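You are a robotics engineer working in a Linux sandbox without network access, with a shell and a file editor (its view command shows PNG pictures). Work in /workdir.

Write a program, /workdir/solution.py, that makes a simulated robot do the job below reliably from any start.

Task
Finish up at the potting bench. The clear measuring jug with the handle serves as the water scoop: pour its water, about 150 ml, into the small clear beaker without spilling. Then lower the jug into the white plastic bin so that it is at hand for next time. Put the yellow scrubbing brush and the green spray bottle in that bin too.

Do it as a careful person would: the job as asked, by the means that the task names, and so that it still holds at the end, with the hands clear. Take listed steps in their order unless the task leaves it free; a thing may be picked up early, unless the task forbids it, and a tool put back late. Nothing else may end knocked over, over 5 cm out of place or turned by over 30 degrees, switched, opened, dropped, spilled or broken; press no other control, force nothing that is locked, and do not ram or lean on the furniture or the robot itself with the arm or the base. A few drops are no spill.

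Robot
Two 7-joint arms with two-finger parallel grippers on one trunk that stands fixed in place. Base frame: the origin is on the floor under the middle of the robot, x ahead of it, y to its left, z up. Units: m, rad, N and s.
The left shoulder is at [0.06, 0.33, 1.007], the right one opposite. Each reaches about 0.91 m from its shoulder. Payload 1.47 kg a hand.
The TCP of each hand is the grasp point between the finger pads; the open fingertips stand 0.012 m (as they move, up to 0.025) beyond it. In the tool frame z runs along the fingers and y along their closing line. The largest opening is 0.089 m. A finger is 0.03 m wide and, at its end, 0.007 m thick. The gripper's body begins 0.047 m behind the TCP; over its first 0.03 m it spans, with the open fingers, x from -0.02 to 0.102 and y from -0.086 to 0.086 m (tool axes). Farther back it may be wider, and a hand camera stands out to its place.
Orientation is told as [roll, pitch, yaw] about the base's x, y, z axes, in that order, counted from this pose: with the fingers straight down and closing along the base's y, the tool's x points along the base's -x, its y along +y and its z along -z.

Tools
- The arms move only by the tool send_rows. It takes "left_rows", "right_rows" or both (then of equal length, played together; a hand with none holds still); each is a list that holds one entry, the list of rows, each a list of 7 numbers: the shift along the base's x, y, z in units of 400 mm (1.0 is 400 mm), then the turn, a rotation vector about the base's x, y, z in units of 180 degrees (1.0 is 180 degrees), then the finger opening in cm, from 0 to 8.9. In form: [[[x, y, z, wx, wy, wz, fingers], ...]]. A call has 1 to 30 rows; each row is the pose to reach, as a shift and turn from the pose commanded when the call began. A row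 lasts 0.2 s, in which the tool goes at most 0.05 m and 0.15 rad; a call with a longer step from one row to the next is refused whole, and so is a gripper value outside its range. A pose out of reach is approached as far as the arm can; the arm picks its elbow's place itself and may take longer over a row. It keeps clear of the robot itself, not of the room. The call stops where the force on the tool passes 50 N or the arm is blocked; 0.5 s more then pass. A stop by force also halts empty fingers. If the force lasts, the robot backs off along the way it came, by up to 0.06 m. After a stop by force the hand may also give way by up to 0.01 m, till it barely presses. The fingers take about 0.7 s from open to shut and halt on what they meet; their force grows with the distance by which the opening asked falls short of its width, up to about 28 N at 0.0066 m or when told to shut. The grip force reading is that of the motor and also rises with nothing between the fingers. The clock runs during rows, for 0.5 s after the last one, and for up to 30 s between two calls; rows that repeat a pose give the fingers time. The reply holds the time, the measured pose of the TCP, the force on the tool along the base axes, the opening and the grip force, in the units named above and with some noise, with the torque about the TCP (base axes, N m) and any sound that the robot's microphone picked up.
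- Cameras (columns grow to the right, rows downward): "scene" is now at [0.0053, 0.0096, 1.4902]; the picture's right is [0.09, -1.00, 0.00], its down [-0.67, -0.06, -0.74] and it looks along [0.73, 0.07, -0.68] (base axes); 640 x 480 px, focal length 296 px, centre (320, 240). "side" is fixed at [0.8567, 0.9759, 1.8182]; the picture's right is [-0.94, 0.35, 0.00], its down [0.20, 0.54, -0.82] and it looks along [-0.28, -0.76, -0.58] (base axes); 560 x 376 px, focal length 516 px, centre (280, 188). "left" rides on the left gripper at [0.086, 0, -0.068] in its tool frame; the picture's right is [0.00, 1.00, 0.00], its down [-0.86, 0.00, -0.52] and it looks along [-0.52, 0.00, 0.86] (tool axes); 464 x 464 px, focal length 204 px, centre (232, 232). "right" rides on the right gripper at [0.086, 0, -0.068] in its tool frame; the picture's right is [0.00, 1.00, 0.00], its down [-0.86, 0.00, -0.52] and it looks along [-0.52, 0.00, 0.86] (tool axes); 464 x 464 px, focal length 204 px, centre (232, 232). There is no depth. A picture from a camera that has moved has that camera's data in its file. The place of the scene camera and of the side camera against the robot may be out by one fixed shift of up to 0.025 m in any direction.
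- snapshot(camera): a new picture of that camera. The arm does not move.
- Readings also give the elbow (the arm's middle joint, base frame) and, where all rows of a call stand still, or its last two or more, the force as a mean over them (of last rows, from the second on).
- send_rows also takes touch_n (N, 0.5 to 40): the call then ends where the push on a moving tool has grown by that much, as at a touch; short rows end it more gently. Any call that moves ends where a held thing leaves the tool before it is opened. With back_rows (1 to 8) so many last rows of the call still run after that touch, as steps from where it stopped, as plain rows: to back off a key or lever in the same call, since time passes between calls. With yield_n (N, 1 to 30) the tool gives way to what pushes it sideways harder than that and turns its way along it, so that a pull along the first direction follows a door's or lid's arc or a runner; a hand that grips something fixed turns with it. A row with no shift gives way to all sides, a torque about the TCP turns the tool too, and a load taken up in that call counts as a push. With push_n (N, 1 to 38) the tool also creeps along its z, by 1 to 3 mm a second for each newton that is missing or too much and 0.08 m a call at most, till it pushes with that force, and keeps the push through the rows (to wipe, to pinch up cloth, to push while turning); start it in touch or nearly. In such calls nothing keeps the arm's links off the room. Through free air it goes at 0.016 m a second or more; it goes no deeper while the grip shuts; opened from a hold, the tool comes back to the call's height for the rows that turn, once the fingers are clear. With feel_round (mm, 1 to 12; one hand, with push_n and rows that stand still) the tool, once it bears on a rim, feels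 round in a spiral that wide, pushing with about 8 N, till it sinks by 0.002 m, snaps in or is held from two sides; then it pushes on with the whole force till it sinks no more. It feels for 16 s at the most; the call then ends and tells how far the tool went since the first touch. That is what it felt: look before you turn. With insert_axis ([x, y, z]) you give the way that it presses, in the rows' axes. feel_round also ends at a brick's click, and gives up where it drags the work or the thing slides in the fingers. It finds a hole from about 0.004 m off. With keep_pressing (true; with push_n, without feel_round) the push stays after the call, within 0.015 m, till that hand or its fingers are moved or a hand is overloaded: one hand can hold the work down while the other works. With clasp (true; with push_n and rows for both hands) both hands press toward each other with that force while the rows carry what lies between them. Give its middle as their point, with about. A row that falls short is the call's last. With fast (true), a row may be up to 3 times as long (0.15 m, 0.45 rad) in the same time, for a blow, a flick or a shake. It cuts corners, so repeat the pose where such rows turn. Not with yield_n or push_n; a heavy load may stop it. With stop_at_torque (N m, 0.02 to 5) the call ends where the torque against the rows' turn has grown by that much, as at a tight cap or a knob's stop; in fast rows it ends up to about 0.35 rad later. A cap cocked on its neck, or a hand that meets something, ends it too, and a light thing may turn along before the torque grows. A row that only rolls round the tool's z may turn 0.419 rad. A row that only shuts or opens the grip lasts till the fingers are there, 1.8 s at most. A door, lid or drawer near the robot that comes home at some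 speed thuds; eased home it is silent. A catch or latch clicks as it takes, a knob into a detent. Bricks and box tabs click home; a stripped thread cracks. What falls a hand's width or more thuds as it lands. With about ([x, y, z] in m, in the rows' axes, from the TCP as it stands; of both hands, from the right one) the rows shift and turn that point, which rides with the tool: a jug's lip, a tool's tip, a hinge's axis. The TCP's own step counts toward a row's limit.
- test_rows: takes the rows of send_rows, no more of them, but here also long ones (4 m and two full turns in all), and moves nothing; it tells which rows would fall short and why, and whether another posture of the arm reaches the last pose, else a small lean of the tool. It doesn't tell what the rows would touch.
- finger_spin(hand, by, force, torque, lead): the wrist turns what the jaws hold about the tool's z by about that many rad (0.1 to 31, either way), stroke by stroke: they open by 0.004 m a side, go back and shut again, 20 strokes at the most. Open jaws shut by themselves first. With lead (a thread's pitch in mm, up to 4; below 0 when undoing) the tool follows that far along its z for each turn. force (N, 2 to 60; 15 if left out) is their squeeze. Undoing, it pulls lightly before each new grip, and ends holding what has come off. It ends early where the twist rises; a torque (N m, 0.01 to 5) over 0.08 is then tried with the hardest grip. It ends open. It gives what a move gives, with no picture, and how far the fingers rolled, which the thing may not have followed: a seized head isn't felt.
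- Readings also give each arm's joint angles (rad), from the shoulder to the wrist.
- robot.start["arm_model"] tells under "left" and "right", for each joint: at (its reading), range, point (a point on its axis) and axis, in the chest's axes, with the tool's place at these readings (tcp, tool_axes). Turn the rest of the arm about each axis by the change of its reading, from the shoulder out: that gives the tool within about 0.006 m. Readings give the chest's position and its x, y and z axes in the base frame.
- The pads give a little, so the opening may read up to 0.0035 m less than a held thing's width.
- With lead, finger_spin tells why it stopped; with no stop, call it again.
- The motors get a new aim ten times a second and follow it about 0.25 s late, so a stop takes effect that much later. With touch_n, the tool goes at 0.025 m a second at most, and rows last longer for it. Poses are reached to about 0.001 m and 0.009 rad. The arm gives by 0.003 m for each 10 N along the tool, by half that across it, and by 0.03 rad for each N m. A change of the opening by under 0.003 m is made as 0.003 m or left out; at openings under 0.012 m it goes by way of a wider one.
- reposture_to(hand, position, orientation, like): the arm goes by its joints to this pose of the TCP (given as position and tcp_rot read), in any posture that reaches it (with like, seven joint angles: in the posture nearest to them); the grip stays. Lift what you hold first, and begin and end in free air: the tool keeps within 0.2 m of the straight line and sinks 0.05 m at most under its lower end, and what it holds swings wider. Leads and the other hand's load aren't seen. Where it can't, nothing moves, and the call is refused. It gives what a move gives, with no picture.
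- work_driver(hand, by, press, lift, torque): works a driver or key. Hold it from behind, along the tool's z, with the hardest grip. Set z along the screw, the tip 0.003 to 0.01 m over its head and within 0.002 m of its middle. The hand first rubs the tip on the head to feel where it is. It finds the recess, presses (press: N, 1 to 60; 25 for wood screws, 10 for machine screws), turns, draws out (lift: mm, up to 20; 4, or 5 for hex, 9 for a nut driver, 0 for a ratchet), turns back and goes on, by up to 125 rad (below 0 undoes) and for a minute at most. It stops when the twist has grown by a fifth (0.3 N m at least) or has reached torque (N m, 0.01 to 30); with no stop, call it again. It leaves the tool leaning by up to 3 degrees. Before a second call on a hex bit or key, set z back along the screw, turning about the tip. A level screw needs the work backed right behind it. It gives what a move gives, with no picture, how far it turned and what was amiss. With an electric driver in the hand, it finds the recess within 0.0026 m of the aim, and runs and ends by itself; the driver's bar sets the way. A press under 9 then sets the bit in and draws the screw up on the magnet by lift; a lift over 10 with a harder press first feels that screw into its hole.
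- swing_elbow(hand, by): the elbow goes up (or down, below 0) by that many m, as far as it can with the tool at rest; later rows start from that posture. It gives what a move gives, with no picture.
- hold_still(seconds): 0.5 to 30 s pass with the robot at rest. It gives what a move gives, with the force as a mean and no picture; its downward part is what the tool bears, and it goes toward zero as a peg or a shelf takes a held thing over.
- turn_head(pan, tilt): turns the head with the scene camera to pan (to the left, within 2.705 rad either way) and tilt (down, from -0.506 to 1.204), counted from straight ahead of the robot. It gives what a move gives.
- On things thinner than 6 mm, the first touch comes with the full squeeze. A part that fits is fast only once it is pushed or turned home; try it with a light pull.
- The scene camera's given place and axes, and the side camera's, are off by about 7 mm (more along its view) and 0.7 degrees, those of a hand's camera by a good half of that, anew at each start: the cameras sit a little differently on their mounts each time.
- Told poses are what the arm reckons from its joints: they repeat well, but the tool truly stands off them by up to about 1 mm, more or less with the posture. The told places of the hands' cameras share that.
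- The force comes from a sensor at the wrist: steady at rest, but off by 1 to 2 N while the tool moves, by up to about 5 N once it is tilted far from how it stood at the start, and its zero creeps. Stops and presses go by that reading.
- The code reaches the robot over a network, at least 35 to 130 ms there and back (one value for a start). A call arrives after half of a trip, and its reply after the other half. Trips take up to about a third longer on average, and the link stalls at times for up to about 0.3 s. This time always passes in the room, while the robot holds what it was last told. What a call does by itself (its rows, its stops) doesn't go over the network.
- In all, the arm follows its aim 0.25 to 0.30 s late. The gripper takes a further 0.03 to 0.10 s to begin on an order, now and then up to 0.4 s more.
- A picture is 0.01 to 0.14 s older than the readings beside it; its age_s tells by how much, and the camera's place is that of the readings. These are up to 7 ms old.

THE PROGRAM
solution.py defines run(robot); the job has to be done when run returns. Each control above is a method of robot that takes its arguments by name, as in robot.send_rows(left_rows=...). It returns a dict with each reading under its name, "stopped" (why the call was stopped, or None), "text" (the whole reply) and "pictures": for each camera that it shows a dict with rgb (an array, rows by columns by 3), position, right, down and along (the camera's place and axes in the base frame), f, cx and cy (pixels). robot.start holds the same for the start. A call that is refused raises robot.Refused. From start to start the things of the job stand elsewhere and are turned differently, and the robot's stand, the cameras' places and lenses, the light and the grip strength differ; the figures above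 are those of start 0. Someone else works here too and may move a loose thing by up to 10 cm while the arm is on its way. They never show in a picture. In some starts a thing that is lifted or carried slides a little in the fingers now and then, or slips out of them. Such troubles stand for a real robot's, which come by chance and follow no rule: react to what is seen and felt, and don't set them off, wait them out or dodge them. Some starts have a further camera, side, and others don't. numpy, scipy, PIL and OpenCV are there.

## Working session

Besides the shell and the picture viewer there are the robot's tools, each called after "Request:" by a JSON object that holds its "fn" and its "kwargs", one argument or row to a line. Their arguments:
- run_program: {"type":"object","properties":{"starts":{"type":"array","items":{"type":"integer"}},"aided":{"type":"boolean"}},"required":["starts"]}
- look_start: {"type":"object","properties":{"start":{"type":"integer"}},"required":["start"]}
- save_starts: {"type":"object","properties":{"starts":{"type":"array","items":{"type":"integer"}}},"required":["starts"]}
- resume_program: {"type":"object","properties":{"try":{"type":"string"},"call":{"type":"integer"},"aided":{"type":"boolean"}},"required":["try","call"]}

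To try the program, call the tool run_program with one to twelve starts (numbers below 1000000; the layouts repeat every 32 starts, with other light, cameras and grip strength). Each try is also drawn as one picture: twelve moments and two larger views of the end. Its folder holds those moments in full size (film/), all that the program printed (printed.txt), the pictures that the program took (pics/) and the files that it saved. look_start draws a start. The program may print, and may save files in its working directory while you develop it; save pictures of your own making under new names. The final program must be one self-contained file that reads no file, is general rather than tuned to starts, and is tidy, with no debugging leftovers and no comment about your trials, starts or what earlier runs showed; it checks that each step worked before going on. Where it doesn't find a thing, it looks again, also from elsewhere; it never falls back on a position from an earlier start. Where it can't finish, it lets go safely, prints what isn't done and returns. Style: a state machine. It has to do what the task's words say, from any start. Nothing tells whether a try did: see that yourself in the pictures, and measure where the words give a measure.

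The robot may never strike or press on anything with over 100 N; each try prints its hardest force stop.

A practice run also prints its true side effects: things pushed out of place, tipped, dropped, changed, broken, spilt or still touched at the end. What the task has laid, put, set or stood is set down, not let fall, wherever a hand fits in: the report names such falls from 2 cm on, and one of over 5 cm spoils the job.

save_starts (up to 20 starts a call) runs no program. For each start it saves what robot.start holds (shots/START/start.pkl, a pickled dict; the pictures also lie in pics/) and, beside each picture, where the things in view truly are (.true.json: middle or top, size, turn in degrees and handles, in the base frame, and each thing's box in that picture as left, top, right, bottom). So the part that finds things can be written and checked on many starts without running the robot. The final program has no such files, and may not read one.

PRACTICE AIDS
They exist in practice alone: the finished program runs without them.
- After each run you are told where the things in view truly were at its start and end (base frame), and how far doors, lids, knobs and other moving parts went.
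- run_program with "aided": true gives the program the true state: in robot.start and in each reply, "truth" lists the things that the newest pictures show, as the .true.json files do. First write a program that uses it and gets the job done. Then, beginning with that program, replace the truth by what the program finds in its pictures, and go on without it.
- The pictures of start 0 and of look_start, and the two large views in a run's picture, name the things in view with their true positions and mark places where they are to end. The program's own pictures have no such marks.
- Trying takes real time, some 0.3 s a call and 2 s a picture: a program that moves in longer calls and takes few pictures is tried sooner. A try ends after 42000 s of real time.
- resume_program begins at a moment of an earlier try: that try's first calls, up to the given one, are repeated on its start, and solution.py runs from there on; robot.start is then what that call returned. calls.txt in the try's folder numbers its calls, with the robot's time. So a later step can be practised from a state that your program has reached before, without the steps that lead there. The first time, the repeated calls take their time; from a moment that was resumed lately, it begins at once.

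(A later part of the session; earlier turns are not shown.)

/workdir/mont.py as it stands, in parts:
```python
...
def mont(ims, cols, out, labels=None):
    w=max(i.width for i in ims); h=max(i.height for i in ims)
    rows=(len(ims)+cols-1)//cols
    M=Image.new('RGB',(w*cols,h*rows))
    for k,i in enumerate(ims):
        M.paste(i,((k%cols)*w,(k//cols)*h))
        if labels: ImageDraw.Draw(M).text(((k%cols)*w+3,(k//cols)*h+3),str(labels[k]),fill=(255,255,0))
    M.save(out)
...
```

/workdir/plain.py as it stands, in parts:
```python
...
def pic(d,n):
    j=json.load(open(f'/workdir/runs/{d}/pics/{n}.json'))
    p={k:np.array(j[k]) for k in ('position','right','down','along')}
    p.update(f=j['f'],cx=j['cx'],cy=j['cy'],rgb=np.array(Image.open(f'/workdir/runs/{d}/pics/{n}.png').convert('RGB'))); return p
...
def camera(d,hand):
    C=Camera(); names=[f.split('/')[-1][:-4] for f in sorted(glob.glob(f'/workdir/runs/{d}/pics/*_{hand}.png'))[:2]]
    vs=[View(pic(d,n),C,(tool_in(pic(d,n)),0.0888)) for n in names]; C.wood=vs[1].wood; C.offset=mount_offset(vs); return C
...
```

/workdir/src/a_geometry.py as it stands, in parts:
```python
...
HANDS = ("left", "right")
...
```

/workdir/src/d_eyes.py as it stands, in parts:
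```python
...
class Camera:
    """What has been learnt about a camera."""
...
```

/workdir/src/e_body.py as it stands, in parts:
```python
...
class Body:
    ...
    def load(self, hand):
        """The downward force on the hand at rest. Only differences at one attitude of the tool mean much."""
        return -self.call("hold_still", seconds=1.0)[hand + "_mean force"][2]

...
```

```bash
cd /workdir && for d in runs/037_start{1,10,9,3}; do echo == $d; cut -c1-230 $d/printed.txt | grep -v "^  File\|^    [a-z]*\.\|~~~"; done
```

```text
== runs/037_start1
trial 0 around 85 left inject True to bin
   slid t=53 w=35 ([0.609, 0.316, 1.052], 'yaw', -103.0, 'tilt', 11, 'foot', [0.931, 1.172]) F [-0.9, 0.2, -6.0]
   est [ 7. -5. 28.] [  4.  16. -11.] [0.609 0.317 1.047] -111 16
   borne t=80 w=35 ([0.649, -0.058, 1.019], 'yaw', -151.0, 'tilt', 5, 'foot', [0.902, 1.136]) F [-0.3, -0.3, -0.2]
   ducked t=95 w=46 ([0.654, -0.055, 1.016], 'yaw', -148.0, 'tilt', 0, 'foot', [0.904, 1.129]) F [-1.1, -0.3, -0.5]
   left t=97 w=46 ([0.654, -0.055, 1.016], 'yaw', -148.0, 'tilt', 0, 'foot', [0.904, 1.129]) F [-1.0, -0.4, -0.7]
   goal [ 0.654 -0.059  1.017] -154 in bin
    approach take draw_in bring bring set_down check_place
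trial 1 around 45 right inject True to bench
   slid t=126 w=36 ([0.726, -0.061, 1.043], 'yaw', -155.0, 'tilt', 18, 'foot', [0.92, 1.165]) F [0.2, -0.1, -5.3]
   est [ 7.  1. 16.] [ 6. 20.  5.] [ 0.727 -0.049  1.042] -151 21
   borne t=146 w=36 ([0.48, -0.245, 1.015], 'yaw', -123.0, 'tilt', 6, 'foot', [0.898, 1.131]) F [0.1, 0.1, 0.3]
The spray bottle has hooked onto a finger.
   ducked t=172 w=89 ([0.497, -0.253, 1.012], 'yaw', -136.0, 'tilt', 0, 'foot', [0.9, 1.125]) F [0.3, 0.1, 0.1]
   left t=175 w=89 ([0.497, -0.253, 1.012], 'yaw', -136.0, 'tilt', 0, 'foot', [0.9, 1.125]) F [0.3, 0.2, 0.0]
   goal [ 0.474 -0.234  1.012] -120 
    approach take bring set_down check_place
trial 2 around 65 right inject True to bench
   slid t=200 w=34 ([0.525, -0.411, 1.041], 'yaw', -137.0, 'tilt', 15, 'foot', [0.918, 1.164]) F [0.2, 0.1, -0.1]
   est [ 4.  2. 17.] [-8. 14.  0.] [ 0.526 -0.407  1.038] -140 16
   borne t=215 w=34 ([0.476, -0.202, 1.013], 'yaw', -148.0, 'tilt', 2, 'foot', [0.9, 1.127]) F [0.3, 0.2, -0.2]
   ducked t=230 w=46 ([0.474, -0.2, 1.012], 'yaw', -148.0, 'tilt', 0, 'foot', [0.9, 1.125]) F [0.2, 0.2, -0.2]
   left t=232 w=46 ([0.474, -0.2, 1.012], 'yaw', -148.0, 'tilt', 0, 'foot', [0.9, 1.125]) F [0.3, 0.1, 0.0]
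   goal [ 0.476 -0.196  1.012] -150 
    approach take bring set_down check_place
trial 3 around 45 right inject True to bin
   slid t=265 w=35 ([0.647, -0.429, 1.06], 'yaw', -159.0, 'tilt', 15, 'foot', [0.939, 1.182]) F [0.1, 0.1, -0.2]
   est [-2. -2.  8.] [-3. 18.  1.] [ 0.648 -0.429  1.068] -150 17
   borne t=288 w=34 ([0.758, -0.235, 1.019], 'yaw', -167.0, 'tilt', 6, 'foot', [0.902, 1.135]) F [0.6, 0.2, -0.3]
The spray bottle has hooked onto a finger.
   ducked t=314 w=89 ([0.776, -0.097, 0.926], 'yaw', 164.0, 'tilt', 95, 'foot', [0.89, 0.963]) F [0.3, 0.1, 0.0]
   left t=317 w=89 ([0.776, -0.097, 0.926], 'yaw', 164.0, 'tilt', 95, 'foot', [0.89, 0.963]) F [0.2, 0.3, -0.3]
   goal [ 0.753 -0.226  1.017] -153 in bin
    approach take draw_in bring set_down check_place
== runs/037_start10
trial 0 around 45 left inject True to bench
   slid t=48 w=35 ([0.767, 0.235, 1.038], 'yaw', 146.0, 'tilt', 18, 'foot', [0.915, 1.161]) F [0.2, 0.3, 0.2]
   est [ 3.  0. 16.] [ 3. 21. -3.] [0.769 0.232 1.038] 144 21
   borne t=57 w=35 ([0.766, 0.235, 1.015], 'yaw', 146.0, 'tilt', 18, 'foot', [0.892, 1.138]) F [1.1, -0.3, 3.0]
   ducked t=73 w=56 ([0.739, 0.259, 1.012], 'yaw', 145.0, 'tilt', 0, 'foot', [0.9, 1.125]) F [0.1, 0.1, 0.4]
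   left t=75 w=56 ([0.739, 0.259, 1.012], 'yaw', 145.0, 'tilt', 0, 'foot', [0.9, 1.125]) F [-0.2, 0.3, 0.1]
   goal [0.742 0.261 1.012] 144 
    approach take bring put_back bring bring set_down check_place
trial 1 around 45 left inject True to bench
   slid t=98 w=35 ([0.742, 0.374, 1.042], 'yaw', 146.0, 'tilt', 12, 'foot', [0.92, 1.163]) F [0.1, 0.1, 0.3]
   est [ 4. -1. 18.] [-4.  8. -1.] [0.747 0.367 1.039] 146 9
   borne t=116 w=35 ([0.667, 0.203, 1.013], 'yaw', 149.0, 'tilt', 3, 'foot', [0.899, 1.128]) F [-0.4, 0.6, -0.4]
   ducked t=130 w=56 ([0.663, 0.205, 1.012], 'yaw', 150.0, 'tilt', 0, 'foot', [0.9, 1.125]) F [0.3, 0.5, 0.2]
   left t=133 w=56 ([0.663, 0.205, 1.012], 'yaw', 150.0, 'tilt', 0, 'foot', [0.9, 1.125]) F [0.3, 0.5, 0.2]
   goal [0.672 0.196 1.012] 150 
    approach take bring put_back bring set_down check_place
trial 2 around 65 left inject True to bin
   slid t=161 w=36 ([0.554, 0.245, 1.059], 'yaw', 154.0, 'tilt', 22, 'foot', [0.934, 1.184]) F [0.4, 0.2, 0.0]
   est [ 2.  1. 17.] [ 7. 19. -1.] [0.556 0.237 1.059] 152 21
   follow: {'pace': 0.005, 'touch_n': 4} the left hand was stopped: stopped in row 5 (left hand): the force on the tool changed by as much as was asked; the comm
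   Trouble in bring: the left hand was stopped: stopped in row 5 (left hand): the force on the tool changed by 
   borne t=201 w=36 ([0.647, -0.301, 1.017], 'yaw', 162.0, 'tilt', 1, 'foot', [0.903, 1.13]) F [-0.5, 1.0, -0.2]
   ducked t=221 w=46 ([0.649, -0.299, 1.016], 'yaw', 163.0, 'tilt', 0, 'foot', [0.904, 1.129]) F [0.2, 0.5, 0.3]
   left t=223 w=46 ([0.649, -0.299, 1.016], 'yaw', 163.0, 'tilt', 0, 'foot', [0.904, 1.129]) F [0.0, 0.2, 0.3]
   goal [ 0.649 -0.31   1.017] 161 in bin
    approach take draw_in bring recover draw_in bring set_down check_place
trial 3 around 45 right inject True to bench
   slid t=267 w=34 ([0.591, -0.265, 1.044], 'yaw', 162.0, 'tilt', 13, 'foot', [0.923, 1.165]) F [0.6, 0.1, -0.8]
   est [0. 0. 0.] [0. 0. 0.] [ 0.605 -0.273  1.061] 163 0
   Trouble in bring: the bin has been moved
   borne t=294 w=34 ([0.464, -0.238, 1.013], 'yaw', -91.0, 'tilt', 1, 'foot', [0.9, 1.126]) F [0.7, 0.1, -0.1]
   ducked t=308 w=56 ([0.466, -0.238, 1.012], 'yaw', -91.0, 'tilt', 0, 'foot', [0.9, 1.125]) F [0.5, 0.1, -0.2]
   left t=310 w=56 ([0.466, -0.238, 1.012], 'yaw', -91.0, 'tilt', 0, 'foot', [0.9, 1.125]) F [0.2, 0.2, -0.3]
   goal [ 0.466 -0.233  1.012] -90 
    approach take bring recover bring set_down check_place
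trial 4 around 100 left inject True to bench
   slid t=354 w=35 ([0.387, -0.232, 1.034], 'yaw', -87.0, 'tilt', 14, 'foot', [0.912, 1.156]) F [0.3, 0.3, 0.2]
   est [ 4.  1. 26.] [10. 11. -6.] [ 0.389 -0.229  1.031] -85 15
   borne t=374 w=35 ([0.426, -0.234, 1.013], 'yaw', -122.0, 'tilt', 1, 'foot', [0.9, 1.126]) F [1.8, 0.8, 0.2]
   ducked t=389 w=46 ([0.426, -0.231, 1.012], 'yaw', -125.0, 'tilt', 0, 'foot', [0.9, 1.125]) F [0.3, 0.7, 0.3]
   left t=391 w=46 ([0.426, -0.231, 1.012], 'yaw', -125.0, 'tilt', 0, 'foot', [0.9, 1.125]) F [0.7, 0.4, 0.4]
   goal [ 0.43  -0.234  1.012] -120 
    approach take bring put_back bring set_down check_place
trial 5 around 45 right inject True to bench
   slid t=421 w=35 ([0.385, -0.314, 1.041], 'yaw', -130.0, 'tilt', 19, 'foot', [0.917, 1.164]) F [0.4, 1.9, 1.7]
   est [ 5. -1. 18.] [-3. 21.  2.] [ 0.386 -0.31   1.038] -128 21
   borne t=438 w=35 ([0.429, -0.239, 1.014], 'yaw', -121.0, 'tilt', 2, 'foot', [0.899, 1.129]) F [0.8, 0.8, 1.2]
   ducked t=452 w=56 ([0.43, -0.234, 1.012], 'yaw', -121.0, 'tilt', 0, 'foot', [0.9, 1.125]) F [0.0, 0.2, 1.0]
   left t=454 w=56 ([0.43, -0.234, 1.012], 'yaw', -121.0, 'tilt', 0, 'foot', [0.9, 1.125]) F [-0.1, 0.3, 1.0]
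   goal [ 0.43  -0.234  1.012] -120 
    approach take bring put_back bring set_down check_place
trial 6 around 45 right inject True to bin
   slid t=483 w=36 ([0.508, -0.37, 1.058], 'yaw', -133.0, 'tilt', 22, 'foot', [0.934, 1.183]) F [0.0, 0.0, 1.2]
   est [ 4. -0. 19.] [-3. 24.  4.] [ 0.508 -0.365  1.055] -126 24
   borne t=504 w=36 ([0.59, -0.36, 1.017], 'yaw', -148.0, 'tilt', 2, 'foot', [0.903, 1.131]) F [0.5, 0.6, 0.4]
   ducked t=520 w=56 ([0.592, -0.364, 1.016], 'yaw', -158.0, 'tilt', 0, 'foot', [0.904, 1.129]) F [-0.2, 0.3, 0.7]
   left t=523 w=56 ([0.592, -0.364, 1.016], 'yaw', -158.0, 'tilt', 0, 'foot', [0.904, 1.129]) F [-0.3, 0.0, 0.8]
   goal [ 0.592 -0.355  1.017] -142 in bin
    approach take draw_in bring set_down check_place
trial 7 around 65 left inject True to bench
   slid t=553 w=35 ([0.573, -0.341, 1.044], 'yaw', -157.0, 'tilt', 16, 'foot', [0.921, 1.167]) F [0.3, 0.6, 0.5]
   est [ 3. -2. 21.] [ 3. 12. -1.] [ 0.581 -0.344  1.038] -156 12
   Trouble in bring: the bin has been moved
   borne t=582 w=35 ([0.743, 0.206, 1.013], 'yaw', -151.0, 'tilt', 3, 'foot', [0.898, 1.128]) F [0.1, 0.8, 0.1]
   ducked t=596 w=46 ([0.741, 0.209, 1.012], 'yaw', -147.0, 'tilt', 0, 'foot', [0.9, 1.125]) F [0.2, 0.8, 0.4]
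   left t=599 w=46 ([0.741, 0.209, 1.012], 'yaw', -147.0, 'tilt', 0, 'foot', [0.9, 1.125]) F [0.3, 0.8, 0.6]
   goal [0.752 0.204 1.012] -150 
    approach take bring bring recover bring set_down check_place
== runs/037_start9
trial 0 around 85 left inject True to bin
   slid t=53 w=36 ([0.523, 0.13, 1.054], 'yaw', 104.0, 'tilt', 19, 'foot', [0.931, 1.178]) F [0.1, 0.1, -5.3]
   est [ 5.  1. 26.] [-13.  15.   6.] [0.529 0.127 1.049] 106 20
   borne t=74 w=36 ([0.553, -0.128, 1.017], 'yaw', 86.0, 'tilt', 1, 'foot', [0.904, 1.13]) F [0.6, -0.2, -0.4]
   ducked t=88 w=46 ([0.55, -0.129, 1.016], 'yaw', 95.0, 'tilt', 0, 'foot', [0.904, 1.129]) F [0.3, 0.1, -0.2]
   left t=91 w=46 ([0.55, -0.129, 1.016], 'yaw', 95.0, 'tilt', 0, 'foot', [0.904, 1.129]) F [0.4, 0.1, -0.4]
   goal [ 0.558 -0.133  1.017] 88 in bin
    approach take draw_in bring set_down check_place
trial 1 around 45 left inject True to bench
   slid t=118 w=35 ([0.484, -0.019, 1.045], 'yaw', 95.0, 'tilt', 12, 'foot', [0.924, 1.166]) F [0.3, -0.2, -5.5]
   est [ 2. -2. 11.] [ 2. 18. -1.] [ 0.485 -0.019  1.048] 94 18
   follow: {'pace': 0.025} the left hand was stopped: stopped in row 16 (left hand): the arm was blocked (forearm on something outside); the comman
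   Trouble in bring: the left hand was stopped: stopped in row 16 (left hand): the arm was blocked (forearm on 
   Trouble in set_down: nothing took the load off the left hand
   Trouble in set_down: nothing took the load off the left hand
   Trouble in set_down: nothing took the load off the left hand
   Trouble in set_down: nothing took the load off the left hand
   Trouble in set_down: nothing took the load off the left hand
   Trouble in set_down: nothing took the load off the left hand
    approach take bring put_back bring bring recover bring set_down recover bring set_down recover bring set_down recover bring set_down recover bring set_down recover bring set_down recover
broken the left arm did not get to its posture
Traceback (most recent call last):
<run_path>.Trouble: the left arm did not get to its posture

During handling of the above exception, another exception occurred:

Traceback (most recent call last):
<run_path>.Trouble: the left arm did not get to its posture
== runs/037_start3
trial 0 around 45 right inject True to bin
   slid t=55 w=35 ([0.667, 0.068, 1.061], 'yaw', -157.0, 'tilt', 19, 'foot', [0.937, 1.185]) F [-3.0, -0.8, -7.2]
   est [ 5.  2. 18.] [-6. 20.  4.] [0.67  0.073 1.056] -154 21
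   borne t=77 w=35 ([0.682, -0.32, 1.017], 'yaw', -153.0, 'tilt', 1, 'foot', [0.903, 1.131]) F [-4.1, 0.1, -2.2]
   ducked t=92 w=56 ([0.685, -0.319, 1.016], 'yaw', -157.0, 'tilt', 0, 'foot', [0.904, 1.129]) F [-3.1, -1.0, -2.0]
   left t=94 w=56 ([0.685, -0.319, 1.016], 'yaw', -157.0, 'tilt', 0, 'foot', [0.904, 1.129]) F [-2.8, -0.3, -1.7]
   goal [ 0.685 -0.312  1.017] -150 in bin
    approach take draw_in bring set_down check_place
trial 1 around 45 right inject True to bench
   slid t=118 w=36 ([0.655, -0.371, 1.043], 'yaw', -164.0, 'tilt', 19, 'foot', [0.92, 1.166]) F [-3.8, -0.6, -7.3]
   est [ 6. -2. 17.] [ 1. 24.  5.] [ 0.657 -0.369  1.041] -162 24
   Trouble in bring: the bin has been moved
   borne t=153 w=35 ([0.621, -0.404, 1.015], 'yaw', -154.0, 'tilt', 4, 'foot', [0.899, 1.131]) F [-4.1, 0.4, -1.5]
   ducked t=169 w=56 ([0.628, -0.398, 1.012], 'yaw', -154.0, 'tilt', 0, 'foot', [0.9, 1.125]) F [-3.3, -1.1, -1.7]
   left t=172 w=56 ([0.628, -0.398, 1.012], 'yaw', -154.0, 'tilt', 0, 'foot', [0.9, 1.125]) F [-3.1, -0.7, -2.1]
   goal [ 0.62  -0.396  1.012] -150 
    approach take bring recover bring bring set_down check_place
trial 2 around 65 right inject True to bin
   slid t=216 w=36 ([0.523, -0.426, 1.055], 'yaw', -145.0, 'tilt', 25, 'foot', [0.93, 1.181]) F [-2.1, 3.8, -5.1]
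   est [ 6. -6. 22.] [17. 20. -6.] [ 0.53  -0.426  1.051] -145 26
   borne t=237 w=36 ([0.648, -0.227, 1.017], 'yaw', -145.0, 'tilt', 1, 'foot', [0.903, 1.13]) F [-3.9, 4.6, -0.3]
   ducked t=253 w=46 ([0.644, -0.231, 1.016], 'yaw', -161.0, 'tilt', 0, 'foot', [0.904, 1.129]) F [-2.3, 3.8, -0.7]
   left t=255 w=46 ([0.644, -0.231, 1.016], 'yaw', -161.0, 'tilt', 0, 'foot', [0.904, 1.129]) F [-2.0, 3.6, -0.8]
   goal [ 0.656 -0.228  1.017] -145 in bin
    approach take draw_in bring set_down check_place
trial 3 around 45 right inject True to bench
   slid t=289 w=37 ([0.67, -0.322, 1.045], 'yaw', -174.0, 'tilt', 16, 'foot', [0.922, 1.169]) F [-3.9, -0.4, -2.1]
   est [ 8. -1. 13.] [14. 24.  7.] [ 0.669 -0.313  1.047] -165 28
   Trouble in bring: the bin has been moved
   follow: {'pace': 0.005, 'touch_n': 4} the right hand was stopped: stopped in row 6 (right hand): the force on the tool changed by as much as was asked; the co
   Trouble in bring: the right hand was stopped: stopped in row 6 (right hand): the force on the tool changed b
   borne t=336 w=35 ([0.62, -0.438, 1.017], 'yaw', 176.0, 'tilt', 10, 'foot', [0.897, 1.137]) F [-4.8, 0.9, -1.9]
   ducked t=353 w=56 ([0.636, -0.427, 1.012], 'yaw', 179.0, 'tilt', 0, 'foot', [0.9, 1.125]) F [-3.8, 0.6, -2.4]
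   left t=355 w=56 ([0.636, -0.427, 1.012], 'yaw', 179.0, 'tilt', 0, 'foot', [0.9, 1.125]) F [-3.9, 0.7, -2.5]
   goal [ 0.622 -0.44   1.012] 180 
    approach take bring recover bring bring recover bring set_down check_place
trial 4 around 85 right inject True to bench
   slid t=399 w=35 ([0.594, -0.375, 1.039], 'yaw', -162.0, 'tilt', 16, 'foot', [0.916, 1.162]) F [-1.6, 3.0, -4.0]
   est [ 4.  1. 17.] [-16.  19.  -7.] [ 0.598 -0.411  1.044] -175 25
   Trouble in bring: the bin has been moved
   Trouble in bring: the bin has been moved
   borne t=435 w=35 ([0.684, -0.365, 1.015], 'yaw', -139.0, 'tilt', 21, 'foot', [0.895, 1.136]) F [-2.3, 2.3, 0.2]
   ducked t=450 w=46 ([0.658, -0.541, 0.922], 'yaw', 39.0, 'tilt', 95, 'foot', [0.886, 0.959]) F [-2.6, 4.1, 0.5]
   left t=453 w=46 ([0.658, -0.541, 0.922], 'yaw', 39.0, 'tilt', 95, 'foot', [0.886, 0.959]) F [-3.0, 4.3, -0.2]
   goal [ 0.7   -0.396  1.012] -150 
    approach take bring recover bring recover bring set_down check_place
trial 5 around 90 right inject False to bin
   left t=536 w=46 ([0.531, -0.395, 1.012], 'yaw', -162.0, 'tilt', 0, 'foot', [0.9, 1.125]) F [-4.3, -1.4, -1.9]
   goal [ 0.524 -0.368  1.016] -172 
    approach take stand_up set_down check_place
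trial 5 around 45 right inject True to bench
   slid t=562 w=36 ([0.429, -0.477, 1.043], 'yaw', -174.0, 'tilt', 20, 'foot', [0.919, 1.167]) F [-3.8, -0.1, -7.6]
   est [ 0. -4. 11.] [-5. 24.  7.] [ 0.43  -0.48   1.049] -170 25
   borne t=574 w=36 ([0.389, -0.498, 1.015], 'yaw', -174.0, 'tilt', 5, 'foot', [0.898, 1.131]) F [-4.4, 0.0, -2.1]
   ducked t=589 w=56 ([0.395, -0.492, 1.012], 'yaw', -174.0, 'tilt', 0, 'foot', [0.9, 1.125]) F [-4.0, -0.2, -2.5]
   left t=592 w=56 ([0.395, -0.492, 1.012], 'yaw', -174.0, 'tilt', 0, 'foot', [0.9, 1.125]) F [-4.0, -0.5, -2.5]
   goal [ 0.388 -0.501  1.012] -170 
    approach take bring put_back set_down check_place
trial 6 around 45 right inject True to bin
   slid t=621 w=36 ([0.338, -0.516, 1.06], 'yaw', 177.0, 'tilt', 22, 'foot', [0.935, 1.185]) F [-4.1, 0.7, -7.6]
   est [ 6.  0. 19.] [-5. 24.  4.] [ 0.345 -0.51   1.056] 180 24
   borne t=643 w=35 ([0.541, -0.221, 1.018], 'yaw', -142.0, 'tilt', 2, 'foot', [0.904, 1.132]) F [-3.8, -0.7, -1.7]
   ducked t=659 w=56 ([0.548, -0.22, 1.016], 'yaw', -158.0, 'tilt', 0, 'foot', [0.904, 1.129]) F [-3.8, -1.6, -2.1]
   left t=662 w=56 ([0.548, -0.22, 1.016], 'yaw', -158.0, 'tilt', 0, 'foot', [0.904, 1.129]) F [-3.7, -1.5, -1.7]
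   goal [ 0.543 -0.211  1.017] -139 in bin
    approach take draw_in bring set_down check_place
trial 7 around 65 left inject True to bench
   slid t=691 w=36 ([0.557, -0.226, 1.038], 'yaw', -153.0, 'tilt', 20, 'foot', [0.914, 1.163]) F [0.5, -0.9, 0.9]
   est [ 5. -5. 23.] [11. 13. -2.] [ 0.564 -0.224  1.035] -153 17
   Trouble in bring: the bin has been moved
   borne t=718 w=35 ([0.691, 0.246, 1.014], 'yaw', -150.0, 'tilt', 4, 'foot', [0.897, 1.13]) F [-0.3, -1.3, 0.8]
   ducked t=734 w=46 ([0.681, 0.251, 1.012], 'yaw', -154.0, 'tilt', 0, 'foot', [0.9, 1.125]) F [0.4, -0.9, 1.1]
   left t=737 w=46 ([0.681, 0.251, 1.012], 'yaw', -154.0, 'tilt', 0, 'foot', [0.9, 1.125]) F [-0.5, -0.8, 1.0]
   goal [0.7   0.244 1.012] -150 
    approach take bring recover bring set_down check_place
```

```bash
cd /workdir && cat mont.py; d=runs/037_start1; ls $d/pics | grep png | tr '\n' ' '; echo; sed -n 60,110p $d/calls.txt | tr '\n' ';'; echo; sed -n 165,218p $d/calls.txt | tr '\n' ';'; ls $d $d/film
```

```text
import sys, numpy as np, pickle
from PIL import Image, ImageDraw
def mont(ims, cols, out, labels=None):
    w=max(i.width for i in ims); h=max(i.height for i in ims)
    rows=(len(ims)+cols-1)//cols
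    M=Image.new('RGB',(w*cols,h*rows))
    for k,i in enumerate(ims):
        M.paste(i,((k%cols)*w,(k//cols)*h))
        if labels: ImageDraw.Draw(M).text(((k%cols)*w+3,(k//cols)*h+3),str(labels[k]),fill=(255,255,0))
    M.save(out)
if __name__=='__main__':
    cam=sys.argv[1]; ss=list(map(int,sys.argv[3:]))
    ims=[Image.fromarray(pickle.load(open(f'shots/{s}/start.pkl','rb'))['pictures'][cam]['rgb']) for s in ss]
    mont(ims,3,sys.argv[2],ss)
000_left.png 000_right.png 000_scene.png 000_side.png 007_left.png 008_right.png 009_scene.png 016_left.png 018_left.png 024_left.png 028_left.png 031_left.png 037_left.png 038_left.png 041_left.png 042_right.png 043_scene.png 045_left.png 046_right.png 047_scene.png 055_left.png 065_left.png 067_left.png 069_left.png 070_left.png 076_right.png 079_right.png 085_right.png 088_right.png 094_right.png 095_right.png 098_right.png 099_left.png 100_scene.png 107_right.png 117_right.png 125_right.png 127_right.png 130_right.png 131_right.png 135_right.png 137_right.png 143_right.png 146_right.png 152_right.png 153_right.png 155_right.png 156_left.png 157_scene.png 163_right.png 172_right.png 175_right.png 177_right.png 178_right.png 182_right.png 184_right.png 190_right.png 193_right.png 195_right.png 201_right.png 202_right.png 204_right.png 205_left.png 206_scene.png 214_right.png 222_right.png 230_right.png 232_right.png 234_right.png 235_right.png 240_left.png 241_right.png 242_scene.png 247_left.png 248_right.png 249_scene.png 
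60 103.7 s send_rows;61 104.8 s hold_still;62 106.5 s reposture_to;63 106.5 s snapshot;64 108.3 s send_rows;65 108.4 s snapshot;66 112.4 s send_rows;67 114.0 s hold_still;68 115.2 s send_rows;69 116.3 s hold_still;70 116.4 s snapshot;71 118.0 s send_rows;72 119.6 s hold_still;73 119.7 s snapshot;74 121.5 s send_rows;75 123.4 s send_rows;76 125.0 s send_rows;77 126.1 s hold_still;78 126.2 s snapshot;79 126.2 s snapshot;80 131.5 s send_rows;81 131.6 s snapshot;82 132.2 s snapshot;83 132.3 s snapshot;84 138.0 s send_rows;85 139.5 s hold_still;86 143.7 s send_rows;87 144.5 s send_rows;88 146.1 s hold_still;89 146.1 s snapshot;90 148.0 s send_rows;91 149.1 s hold_still;92 152.3 s send_rows;93 153.4 s send_rows;94 154.4 s hold_still;95 156.0 s hold_still;96 158.2 s send_rows;97 158.3 s snapshot;98 160.4 s hold_still;99 163.9 s send_rows;100 165.1 s send_rows;101 166.2 s hold_still;102 167.7 s hold_still;103 170.0 s send_rows;104 170.0 s snapshot;105 172.2 s hold_still;106 172.2 s snapshot;107 174.7 s send_rows;108 174.8 s snapshot;109 174.9 s snapshot;110 178.7 s send_rows;
165 253.2 s hold_still;166 253.3 s snapshot;167 258.1 s send_rows;168 258.2 s snapshot;169 260.1 s send_rows;170 262.7 s send_rows;171 263.5 s send_rows;172 264.6 s hold_still;173 264.7 s snapshot;174 264.8 s snapshot;175 271.1 s send_rows;176 271.2 s snapshot;177 271.8 s snapshot;178 271.9 s snapshot;179 276.7 s send_rows;180 280.4 s send_rows;181 281.9 s hold_still;182 285.8 s send_rows;183 286.6 s send_rows;184 288.2 s hold_still;185 288.2 s snapshot;186 289.7 s send_rows;187 290.8 s hold_still;188 293.6 s send_rows;189 294.6 s send_rows;190 295.7 s hold_still;191 297.3 s hold_still;192 299.5 s send_rows;193 299.7 s snapshot;194 301.9 s hold_still;195 305.3 s send_rows;196 306.6 s send_rows;197 307.6 s hold_still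;198 309.2 s hold_still;199 312.3 s send_rows;200 312.3 s snapshot;201 314.2 s hold_still;202 314.2 s snapshot;203 316.7 s send_rows;204 316.8 s snapshot;205 316.9 s snapshot;206 319.2 s reposture_to;207 321.3 s send_rows;208 323.3 s send_rows;209 323.4 s snapshot;210 323.4 s snapshot;211 323.6 s snapshot;212 329.4 s reposture_to;213 332.0 s reposture_to;214 334.0 s send_rows;215 336.9 s send_rows;216 336.9 s snapshot;217 337.0 s snapshot;218 337.1 s snapshot;runs/037_start1:
calls.txt
film
film.png
pics
printed.txt
solution.py

runs/037_start1/film:
00_0s.png
01_28s.png
02_46s.png
03_65s.png
04_93s.png
05_115s.png
06_140s.png
07_165s.png
08_205s.png
09_260s.png
10_302s.png
11_337s.png
```

```bash
cd /workdir && python3 -c "
from mont import *
n=['094_right','107_right','117_right','125_right','201_right','214_right','222_right','230_right']
mont([Image.open(f'runs/037_start1/pics/{k}.png') for k in n],4,'v/a.png',n)"
```

```text
(no output)
```

View /workdir/v/a.png

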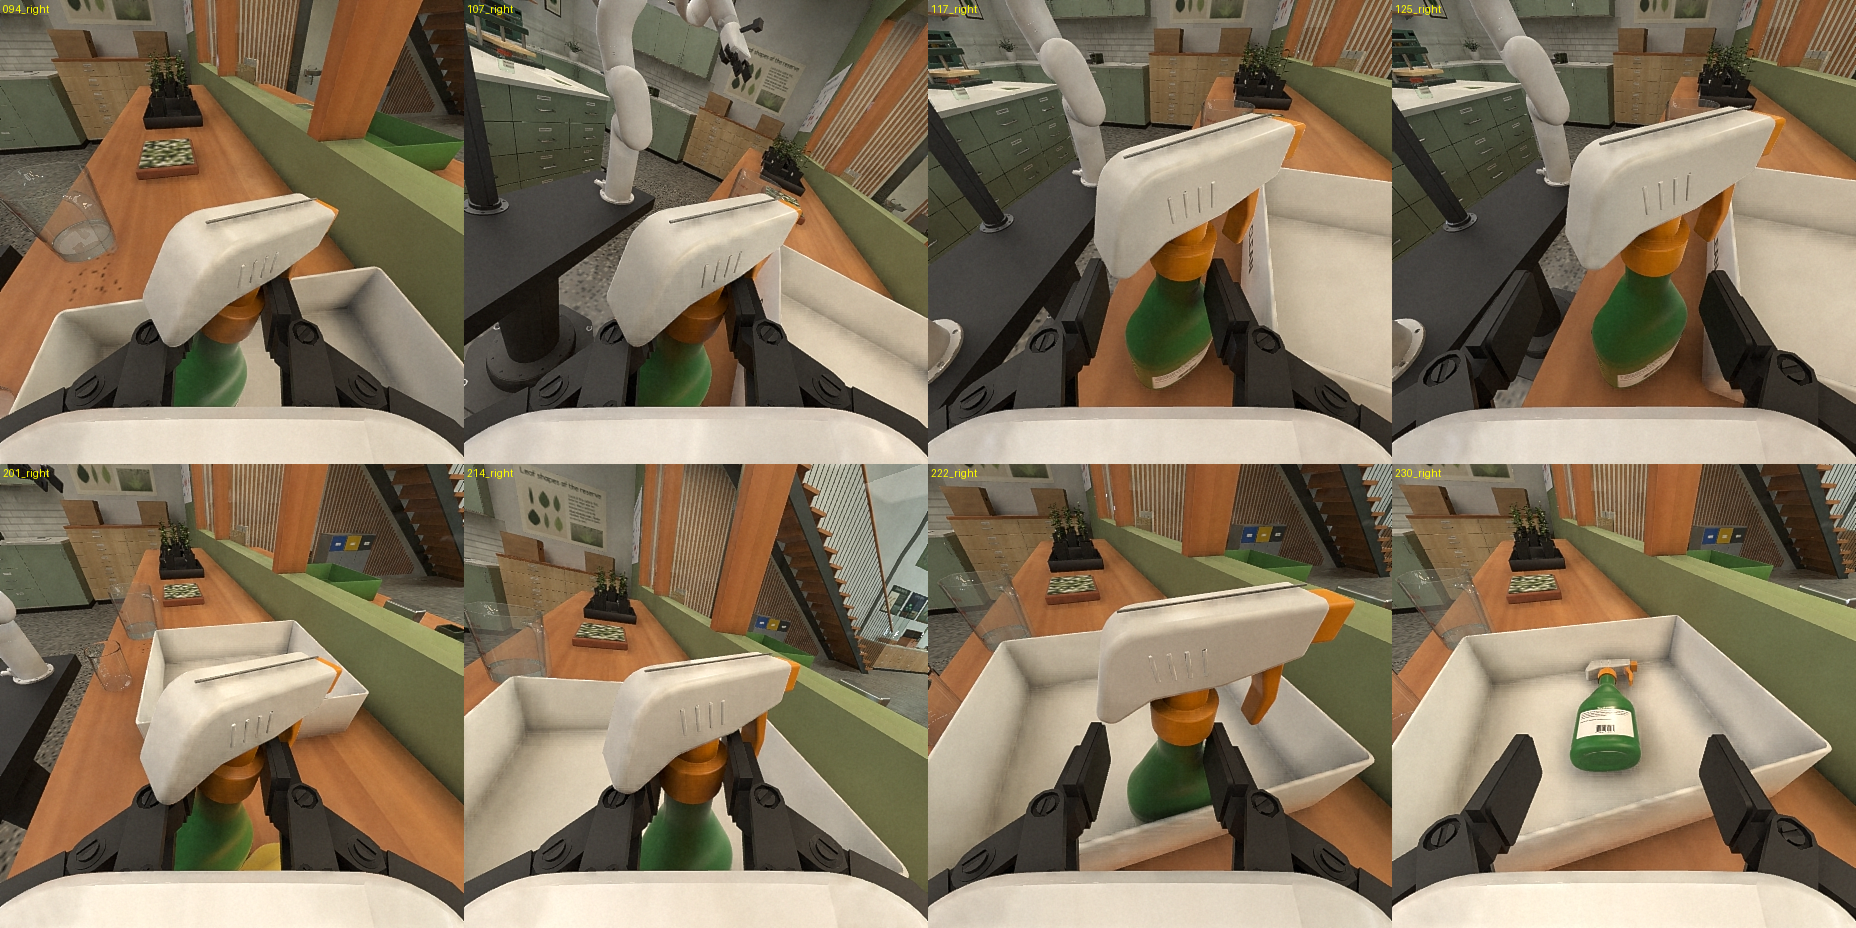

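```bash
cd /workdir && d=runs/037_start3; python3 - <<'EOF'
import json,glob
for f in sorted(glob.glob('/workdir/runs/037_start3/pics/*.json')):
    j=json.load(open(f)); 
    if 385<j.get('time_s',0)<455: print(f.split('/')[-1], j.get('time_s'))
print(j.keys())
EOF
awk '$2>385 && $2<455' $d/calls.txt | tr '\n' ';'; ls $d/pics | grep png | tr '\n' ' '; cat rv.py; cat w8.py
```

```text
dict_keys(['position', 'right', 'down', 'along', 'f', 'cx', 'cy', 'age_s'])
235 385.3 s hold_still;236 387.7 s send_rows;237 388.8 s hold_still;238 388.9 s snapshot;239 390.5 s send_rows;240 392.1 s hold_still;241 392.2 s snapshot;242 394.1 s send_rows;243 396.7 s send_rows;244 397.6 s send_rows;245 398.6 s hold_still;246 398.8 s snapshot;247 398.9 s snapshot;248 403.1 s send_rows;249 403.2 s snapshot;250 403.8 s snapshot;251 403.9 s snapshot;252 405.8 s hold_still;253 405.9 s snapshot;254 406.5 s snapshot;255 406.6 s snapshot;256 414.2 s send_rows;257 414.3 s snapshot;258 414.9 s snapshot;259 415.0 s snapshot;260 417.0 s hold_still;261 417.1 s snapshot;262 417.7 s snapshot;263 417.8 s snapshot;264 423.2 s send_rows;265 423.4 s snapshot;266 423.9 s snapshot;267 424.1 s snapshot;268 425.8 s send_rows;269 427.4 s hold_still;270 432.5 s send_rows;271 433.3 s send_rows;272 434.9 s hold_still;273 435.0 s snapshot;274 436.5 s send_rows;275 437.6 s hold_still;276 441.4 s send_rows;277 443.2 s send_rows;278 444.3 s hold_still;279 445.9 s hold_still;280 448.1 s send_rows;281 448.2 s snapshot;282 450.1 s hold_still;283 450.2 s snapshot;284 452.7 s send_rows;285 452.8 s snapshot;286 452.9 s snapshot;000_left.png 000_right.png 000_scene.png 000_side.png 008_left.png 009_right.png 010_scene.png 017_right.png 019_right.png 025_right.png 029_right.png 032_right.png 038_right.png 039_right.png 042_right.png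 043_left.png 044_scene.png 052_right.png 062_right.png 065_right.png 067_right.png 068_right.png 073_right.png 075_right.png 081_right.png 085_right.png 091_right.png 092_right.png 095_right.png 096_left.png 097_scene.png 099_right.png 100_left.png 101_scene.png 104_right.png 105_left.png 106_scene.png 113_right.png 122_right.png 124_right.png 127_right.png 128_right.png 132_left.png 133_right.png 134_scene.png 140_right.png 142_right.png 148_right.png 151_right.png 153_right.png 159_right.png 160_right.png 162_right.png 163_left.png 164_scene.png 171_right.png 180_right.png 182_right.png 184_right.png 185_right.png 192_right.png 194_right.png 200_right.png 203_right.png 208_right.png 209_right.png 212_right.png 213_left.png 214_scene.png 216_right.png 217_left.png 218_scene.png 220_right.png 221_left.png 222_scene.png 226_right.png 227_left.png 228_scene.png 230_right.png 231_left.png 232_scene.png 238_right.png 247_right.png 249_right.png 251_right.png 252_right.png 257_left.png 258_right.png 259_scene.png 264_right.png 266_right.png 272_right.png 275_right.png 280_right.png 281_right.png 283_right.png 284_left.png 285_scene.png 287_right.png 288_left.png 289_scene.png 291_right.png 292_left.png 293_scene.png 295_right.png 296_left.png 297_scene.png 299_right.png 300_left.png 301_scene.png 307_right.png 316_right.png 318_right.png 320_right.png 321_right.png 325_left.png 326_right.png 327_scene.png 332_left.png 333_right.png 334_scene.png 339_right.png 341_right.png 343_right.png 349_right.png 364_right.png 365_right.png 369_right.png 371_right.png 376_right.png 379_right.png 385_right.png 386_right.png 392_right.png 400_right.png 402_right.png 405_right.png 406_right.png 410_right.png 412_right.png 417_right.png 420_right.png 422_right.png 427_right.png 428_right.png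 431_right.png 432_left.png 433_scene.png 439_right.png 447_right.png 449_right.png 451_right.png 452_right.png 458_left.png 460_left.png 465_left.png 468_left.png 473_left.png 474_left.png 476_left.png 477_right.png 478_scene.png 480_left.png 481_right.png 482_scene.png 484_left.png 485_right.png 486_scene.png 492_left.png 501_left.png 503_left.png 505_left.png 506_left.png 511_left.png 512_right.png 513_scene.png """Helpers to replay the perception of a recorded run (solution.py namespace from src)."""
import pickle, json, glob, time, sys
exec(''.join(open(f'/workdir/src/{f}.py').read() for f in ('a_geometry','b_arm','c_plan','e_body','d_eyes','f_job')))
np.set_printoptions(precision=3,suppress=True,linewidth=200)
from ld import load_log
from PIL import Image
from mont import mont
NAMES={'measuring jug':('jug',-0.015),'lab beaker':('beaker',0.002),'linen basket':('bin',0),'bench brush':('brush',0),'plant mister':('bottle',0.0075)}
TN={v[0]:k for k,v in NAMES.items()}
CEN={'jug':(0.015,0,0.0725),'brush':(0,0,0.042),'bottle':(-0.0075,0,0.1125),'bin':(0,0,.05),'beaker':(-0.002,0,.0475)}; HAN={'jug':(0.0955,0,0.08),'brush':(-0.0098,0,0.075)}
def true_things(lst):
    out={}
    for t in lst:
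        if t['name'] in NAMES:
            n,dx=NAMES[t['name']]; out[n]=place(t['centre'][0],t['centre'][1],t.get('foot_top_z',[BENCH])[0],rad(t['yaw']))@shift(dx,0,0)
    return out
def tool_of(r,hand):
    pose = shift(*r[hand + "_position"]); pose[:3, :3] = Rotation.from_euler("xyz", r[hand + "_tcp_rot"]).as_matrix()
    return pose @ FINGERS_DOWN
def view_of(e,C):
    c=e['camera']; return View(e['pic'],C[c],None if c=='scene' else (tool_of(e['readings'],c),e['readings'][c+'_width']))
def errs(n,P,t):
    o=[np.round((carry_points(P,np.array([CEN[n]]))[0]-t['centre'])*1000).astype(int)]
    if n in HAN: o.append(np.round((carry_points(P,np.array([HAN[n]]))[0]-t['handles'][0])*1000).astype(int))
    return np.hstack(o+[round(np.degrees(tilt_of(P)))-t.get('tilt',0)])
def short(n,P,truth):
    t=[t for t in truth or [] if t['name']==TN[n]]
    if P is None: return 'None'
    if not t: return '?'
    a=errs(n,P,t[0]); return f'{np.abs(a[:-1]).max()}/{a[-1]}'
def overlay(v,rgb,items,scale=1,col=(0,255,255)):
    im=cv2.resize(rgb,None,fx=scale,fy=scale,interpolation=cv2.INTER_CUBIC).copy()
    for name,P in items:
      if SHAPES[name].parts:
        for _,part in SHAPES[name].parts:
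            px=(v.project(carry_points(P,part))+0.5)*scale-0.5
            cv2.polylines(im,[cv2.convexHull(np.round(np.clip(px,-3000,3000)*8).astype(np.int32))],True,col,1,cv2.LINE_AA,3)
      else:
        for c in LOOKS[name].curves:
            px=(v.project(carry_points(P,c.points))+0.5)*scale-0.5
            for p in px: cv2.circle(im,tuple(int(x) for x in np.round(np.clip(p,-3000,3000))),1,col,-1)
    return im
def crop(v,im,point,scale,size=400):
    c=((v.project(np.array([point]))[0]+0.5)*scale).astype(int)
    return Image.fromarray(im).crop((c[0]-size//2,c[1]-size//2,c[0]+size//2,c[1]+size//2))
class Run:
    def __init__(s,d):
        s.st,s.log=load_log('/workdir/runs/'+d); s.d=d
        s.at={e['call']:i for i,e in enumerate(s.log)}
        cams=[e['cams'] for e in s.log if e.get('cams')]
        if cams: s.C={c:Camera(**k) for c,k in cams[-1].items()}
        else:
            s.C={c:Camera() for c in ('left','right','scene')}
            eyes=Eyes.__new__(Eyes); eyes.first_views=[View(s.st['pictures'][h],s.C[h],(tool_of(s.st,h),s.st[h+'_width'])) for h in HANDS]
            eyes.get_bearings([view_of(e,s.C) for e in s.log[:3]])
    def views(s,*calls): return [view_of(s.log[s.at[c]],s.C) for c in calls]
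    def e(s,call): return s.log[s.at[call]]
    def world(s,call): return World(**s.e(call)['world'])
    def truth(s,*calls): return [t for c in calls for t in s.e(c)['truth'] or []]
    def groups(s):
        out=[]
        for e in s.log:
            if out and e['call']==out[-1][-1]+1 and e['camera'] not in [s.e(c)['camera'] for c in out[-1]] and s.e(out[-1][-1])['camera']!='scene' and s.e(out[-1][0])['camera']=='left': out[-1].append(e['call'])
            else: out.append([e['call']])
        return out
    def state(s,call): return [t for t in s.e(call)['tags'] if t not in('call','picture','look','g','<listcomp>','<module>','run')]
from scipy.optimize import least_squares
SIZE={'jug':(0.173,0.12,0.145),'brush':(0.163,0.063,0.084),'bottle':(0.099,0.053,0.225)}
def true_pose(n,t,guess):
    corners=np.array(CEN[n])+combinations(*[(-a/2,a/2) for a in t['size']]).T
    def pose(x): return advance(guess,x[:3],x[3:])
    def res(x):
        P=pose(x); r=[*(carry_points(P,np.array([CEN[n]]))[0]-t['centre'])/0.0004,(np.degrees(tilt_of(P))-t.get('tilt',0))/0.4]
        if n in HAN and t.get('handles'): r+=[*(carry_points(P,np.array([HAN[n]]))[0]-t['handles'][0])/0.0004]
        if np.degrees(tilt_of(P))<50: r.append(np.degrees(wrap(yaw_of(P)-rad(t['yaw'])))/0.6)
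        if 'foot_top_z' in t:
            z=carry_points(P,corners)[:,2]; r+=[(z.min()-t['foot_top_z'][0])/0.0005,(z.max()-t['foot_top_z'][1])/0.0005]
        return np.r_[r,x[3:]/0.3]
    s=least_squares(res,np.zeros(6),x_scale=[.001]*3+[.01]*3); return pose(s.x),np.abs(s.fun).max()
from plain import *
ims=[];labs=[]
for d,grip,L in (('033_start3297',(-1,45),(('180_left',.032),('188_left',.032),('192_left',.032),('205_left',.056))),('033_start3306',(1,25),(('190_left',.032),('193_left',.032),('195_left',.024),('217_left',.056)))):
    C=camera(d,'left'); W=World(0.3,-0.6,{},[]); hold=None
    for n,w in L:
        v=view(d,n,C,w); T=v.hand[0]; f=Finder('bottle',[v],None)
        if hold is None:
            gs=[g for g in bottle_grips() if g.catches]; g=max(gs,key=lambda g:f.score((T@invert(g.tool))[None])[0]); hold=g.tool
            seen=f.as_seen(T,hold); h2=hold
        else:
            back=invert(f.slide(T,seen,True)); h2,seen=h2@back,seen@back
        Ps=[free_fit(f,T@invert(hold)@shift(z=-dz)@turn_z(a)) for dz,a in ((0,0),(0.02,0),(0.045,0.4),(0.045,-0.4))]
        P=max(Ps,key=lambda P:f.score(P[None])[0]); hold=invert(P)@T
        E=T@invert(h2)
        print(d[-4:],n,'tcp',T[:3,3],'free: foot',P[:3,3],'axis',P[:3,2],'yaw',round(np.degrees(yaw_of(P))),'q',round(f.quality(P),2),'| tcp in bottle',hold[:3,3],'| program: foot',E[:3,3],'axis',E[:3,2],round(np.degrees(yaw_of(E))),'q',round(f.quality(T@invert(seen)),2))
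        ims.append(Image.fromarray(overlay(v,overlay(v,pic(d,n)['rgb'],[('bottle',P)]),[('bottle',T@invert(seen))],col=(255,0,255)))); labs.append(n)
mont(ims,4,'v/a.png',labs)
```

View /workdir/runs/037_start9/film.png

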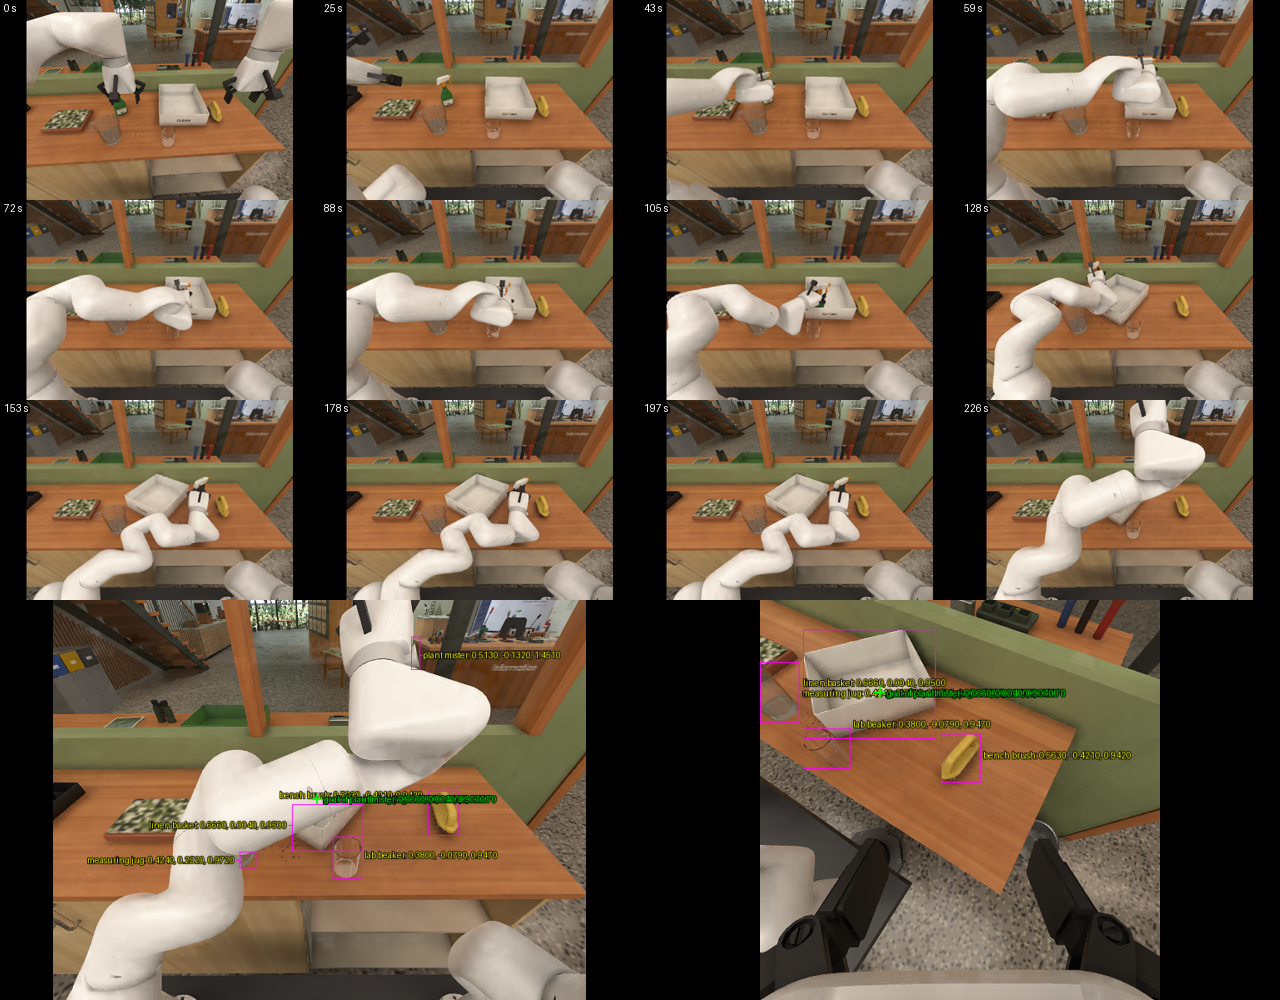

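```bash
cd /workdir && export OMP_NUM_THREADS=1 && cat > w9.py <<'EOF'
from plain import *
d='037_start3'
C={h:camera(d,h) for h in HANDS}; C['scene']=Camera()
ims=[];labs=[]
for n in ('275_right','281_right','283_right','284_left','285_scene','295_right','296_left','297_scene','299_right','300_left','301_scene','307_right'):
    ims.append(Image.fromarray(pic(d,n)['rgb']).resize((464,464) if 'scene' not in n else (464,348))); labs.append(n)
mont(ims,4,'v/a.png',labs)
EOF
timeout 200 python3 w9.py
```

```text
(no output)
```

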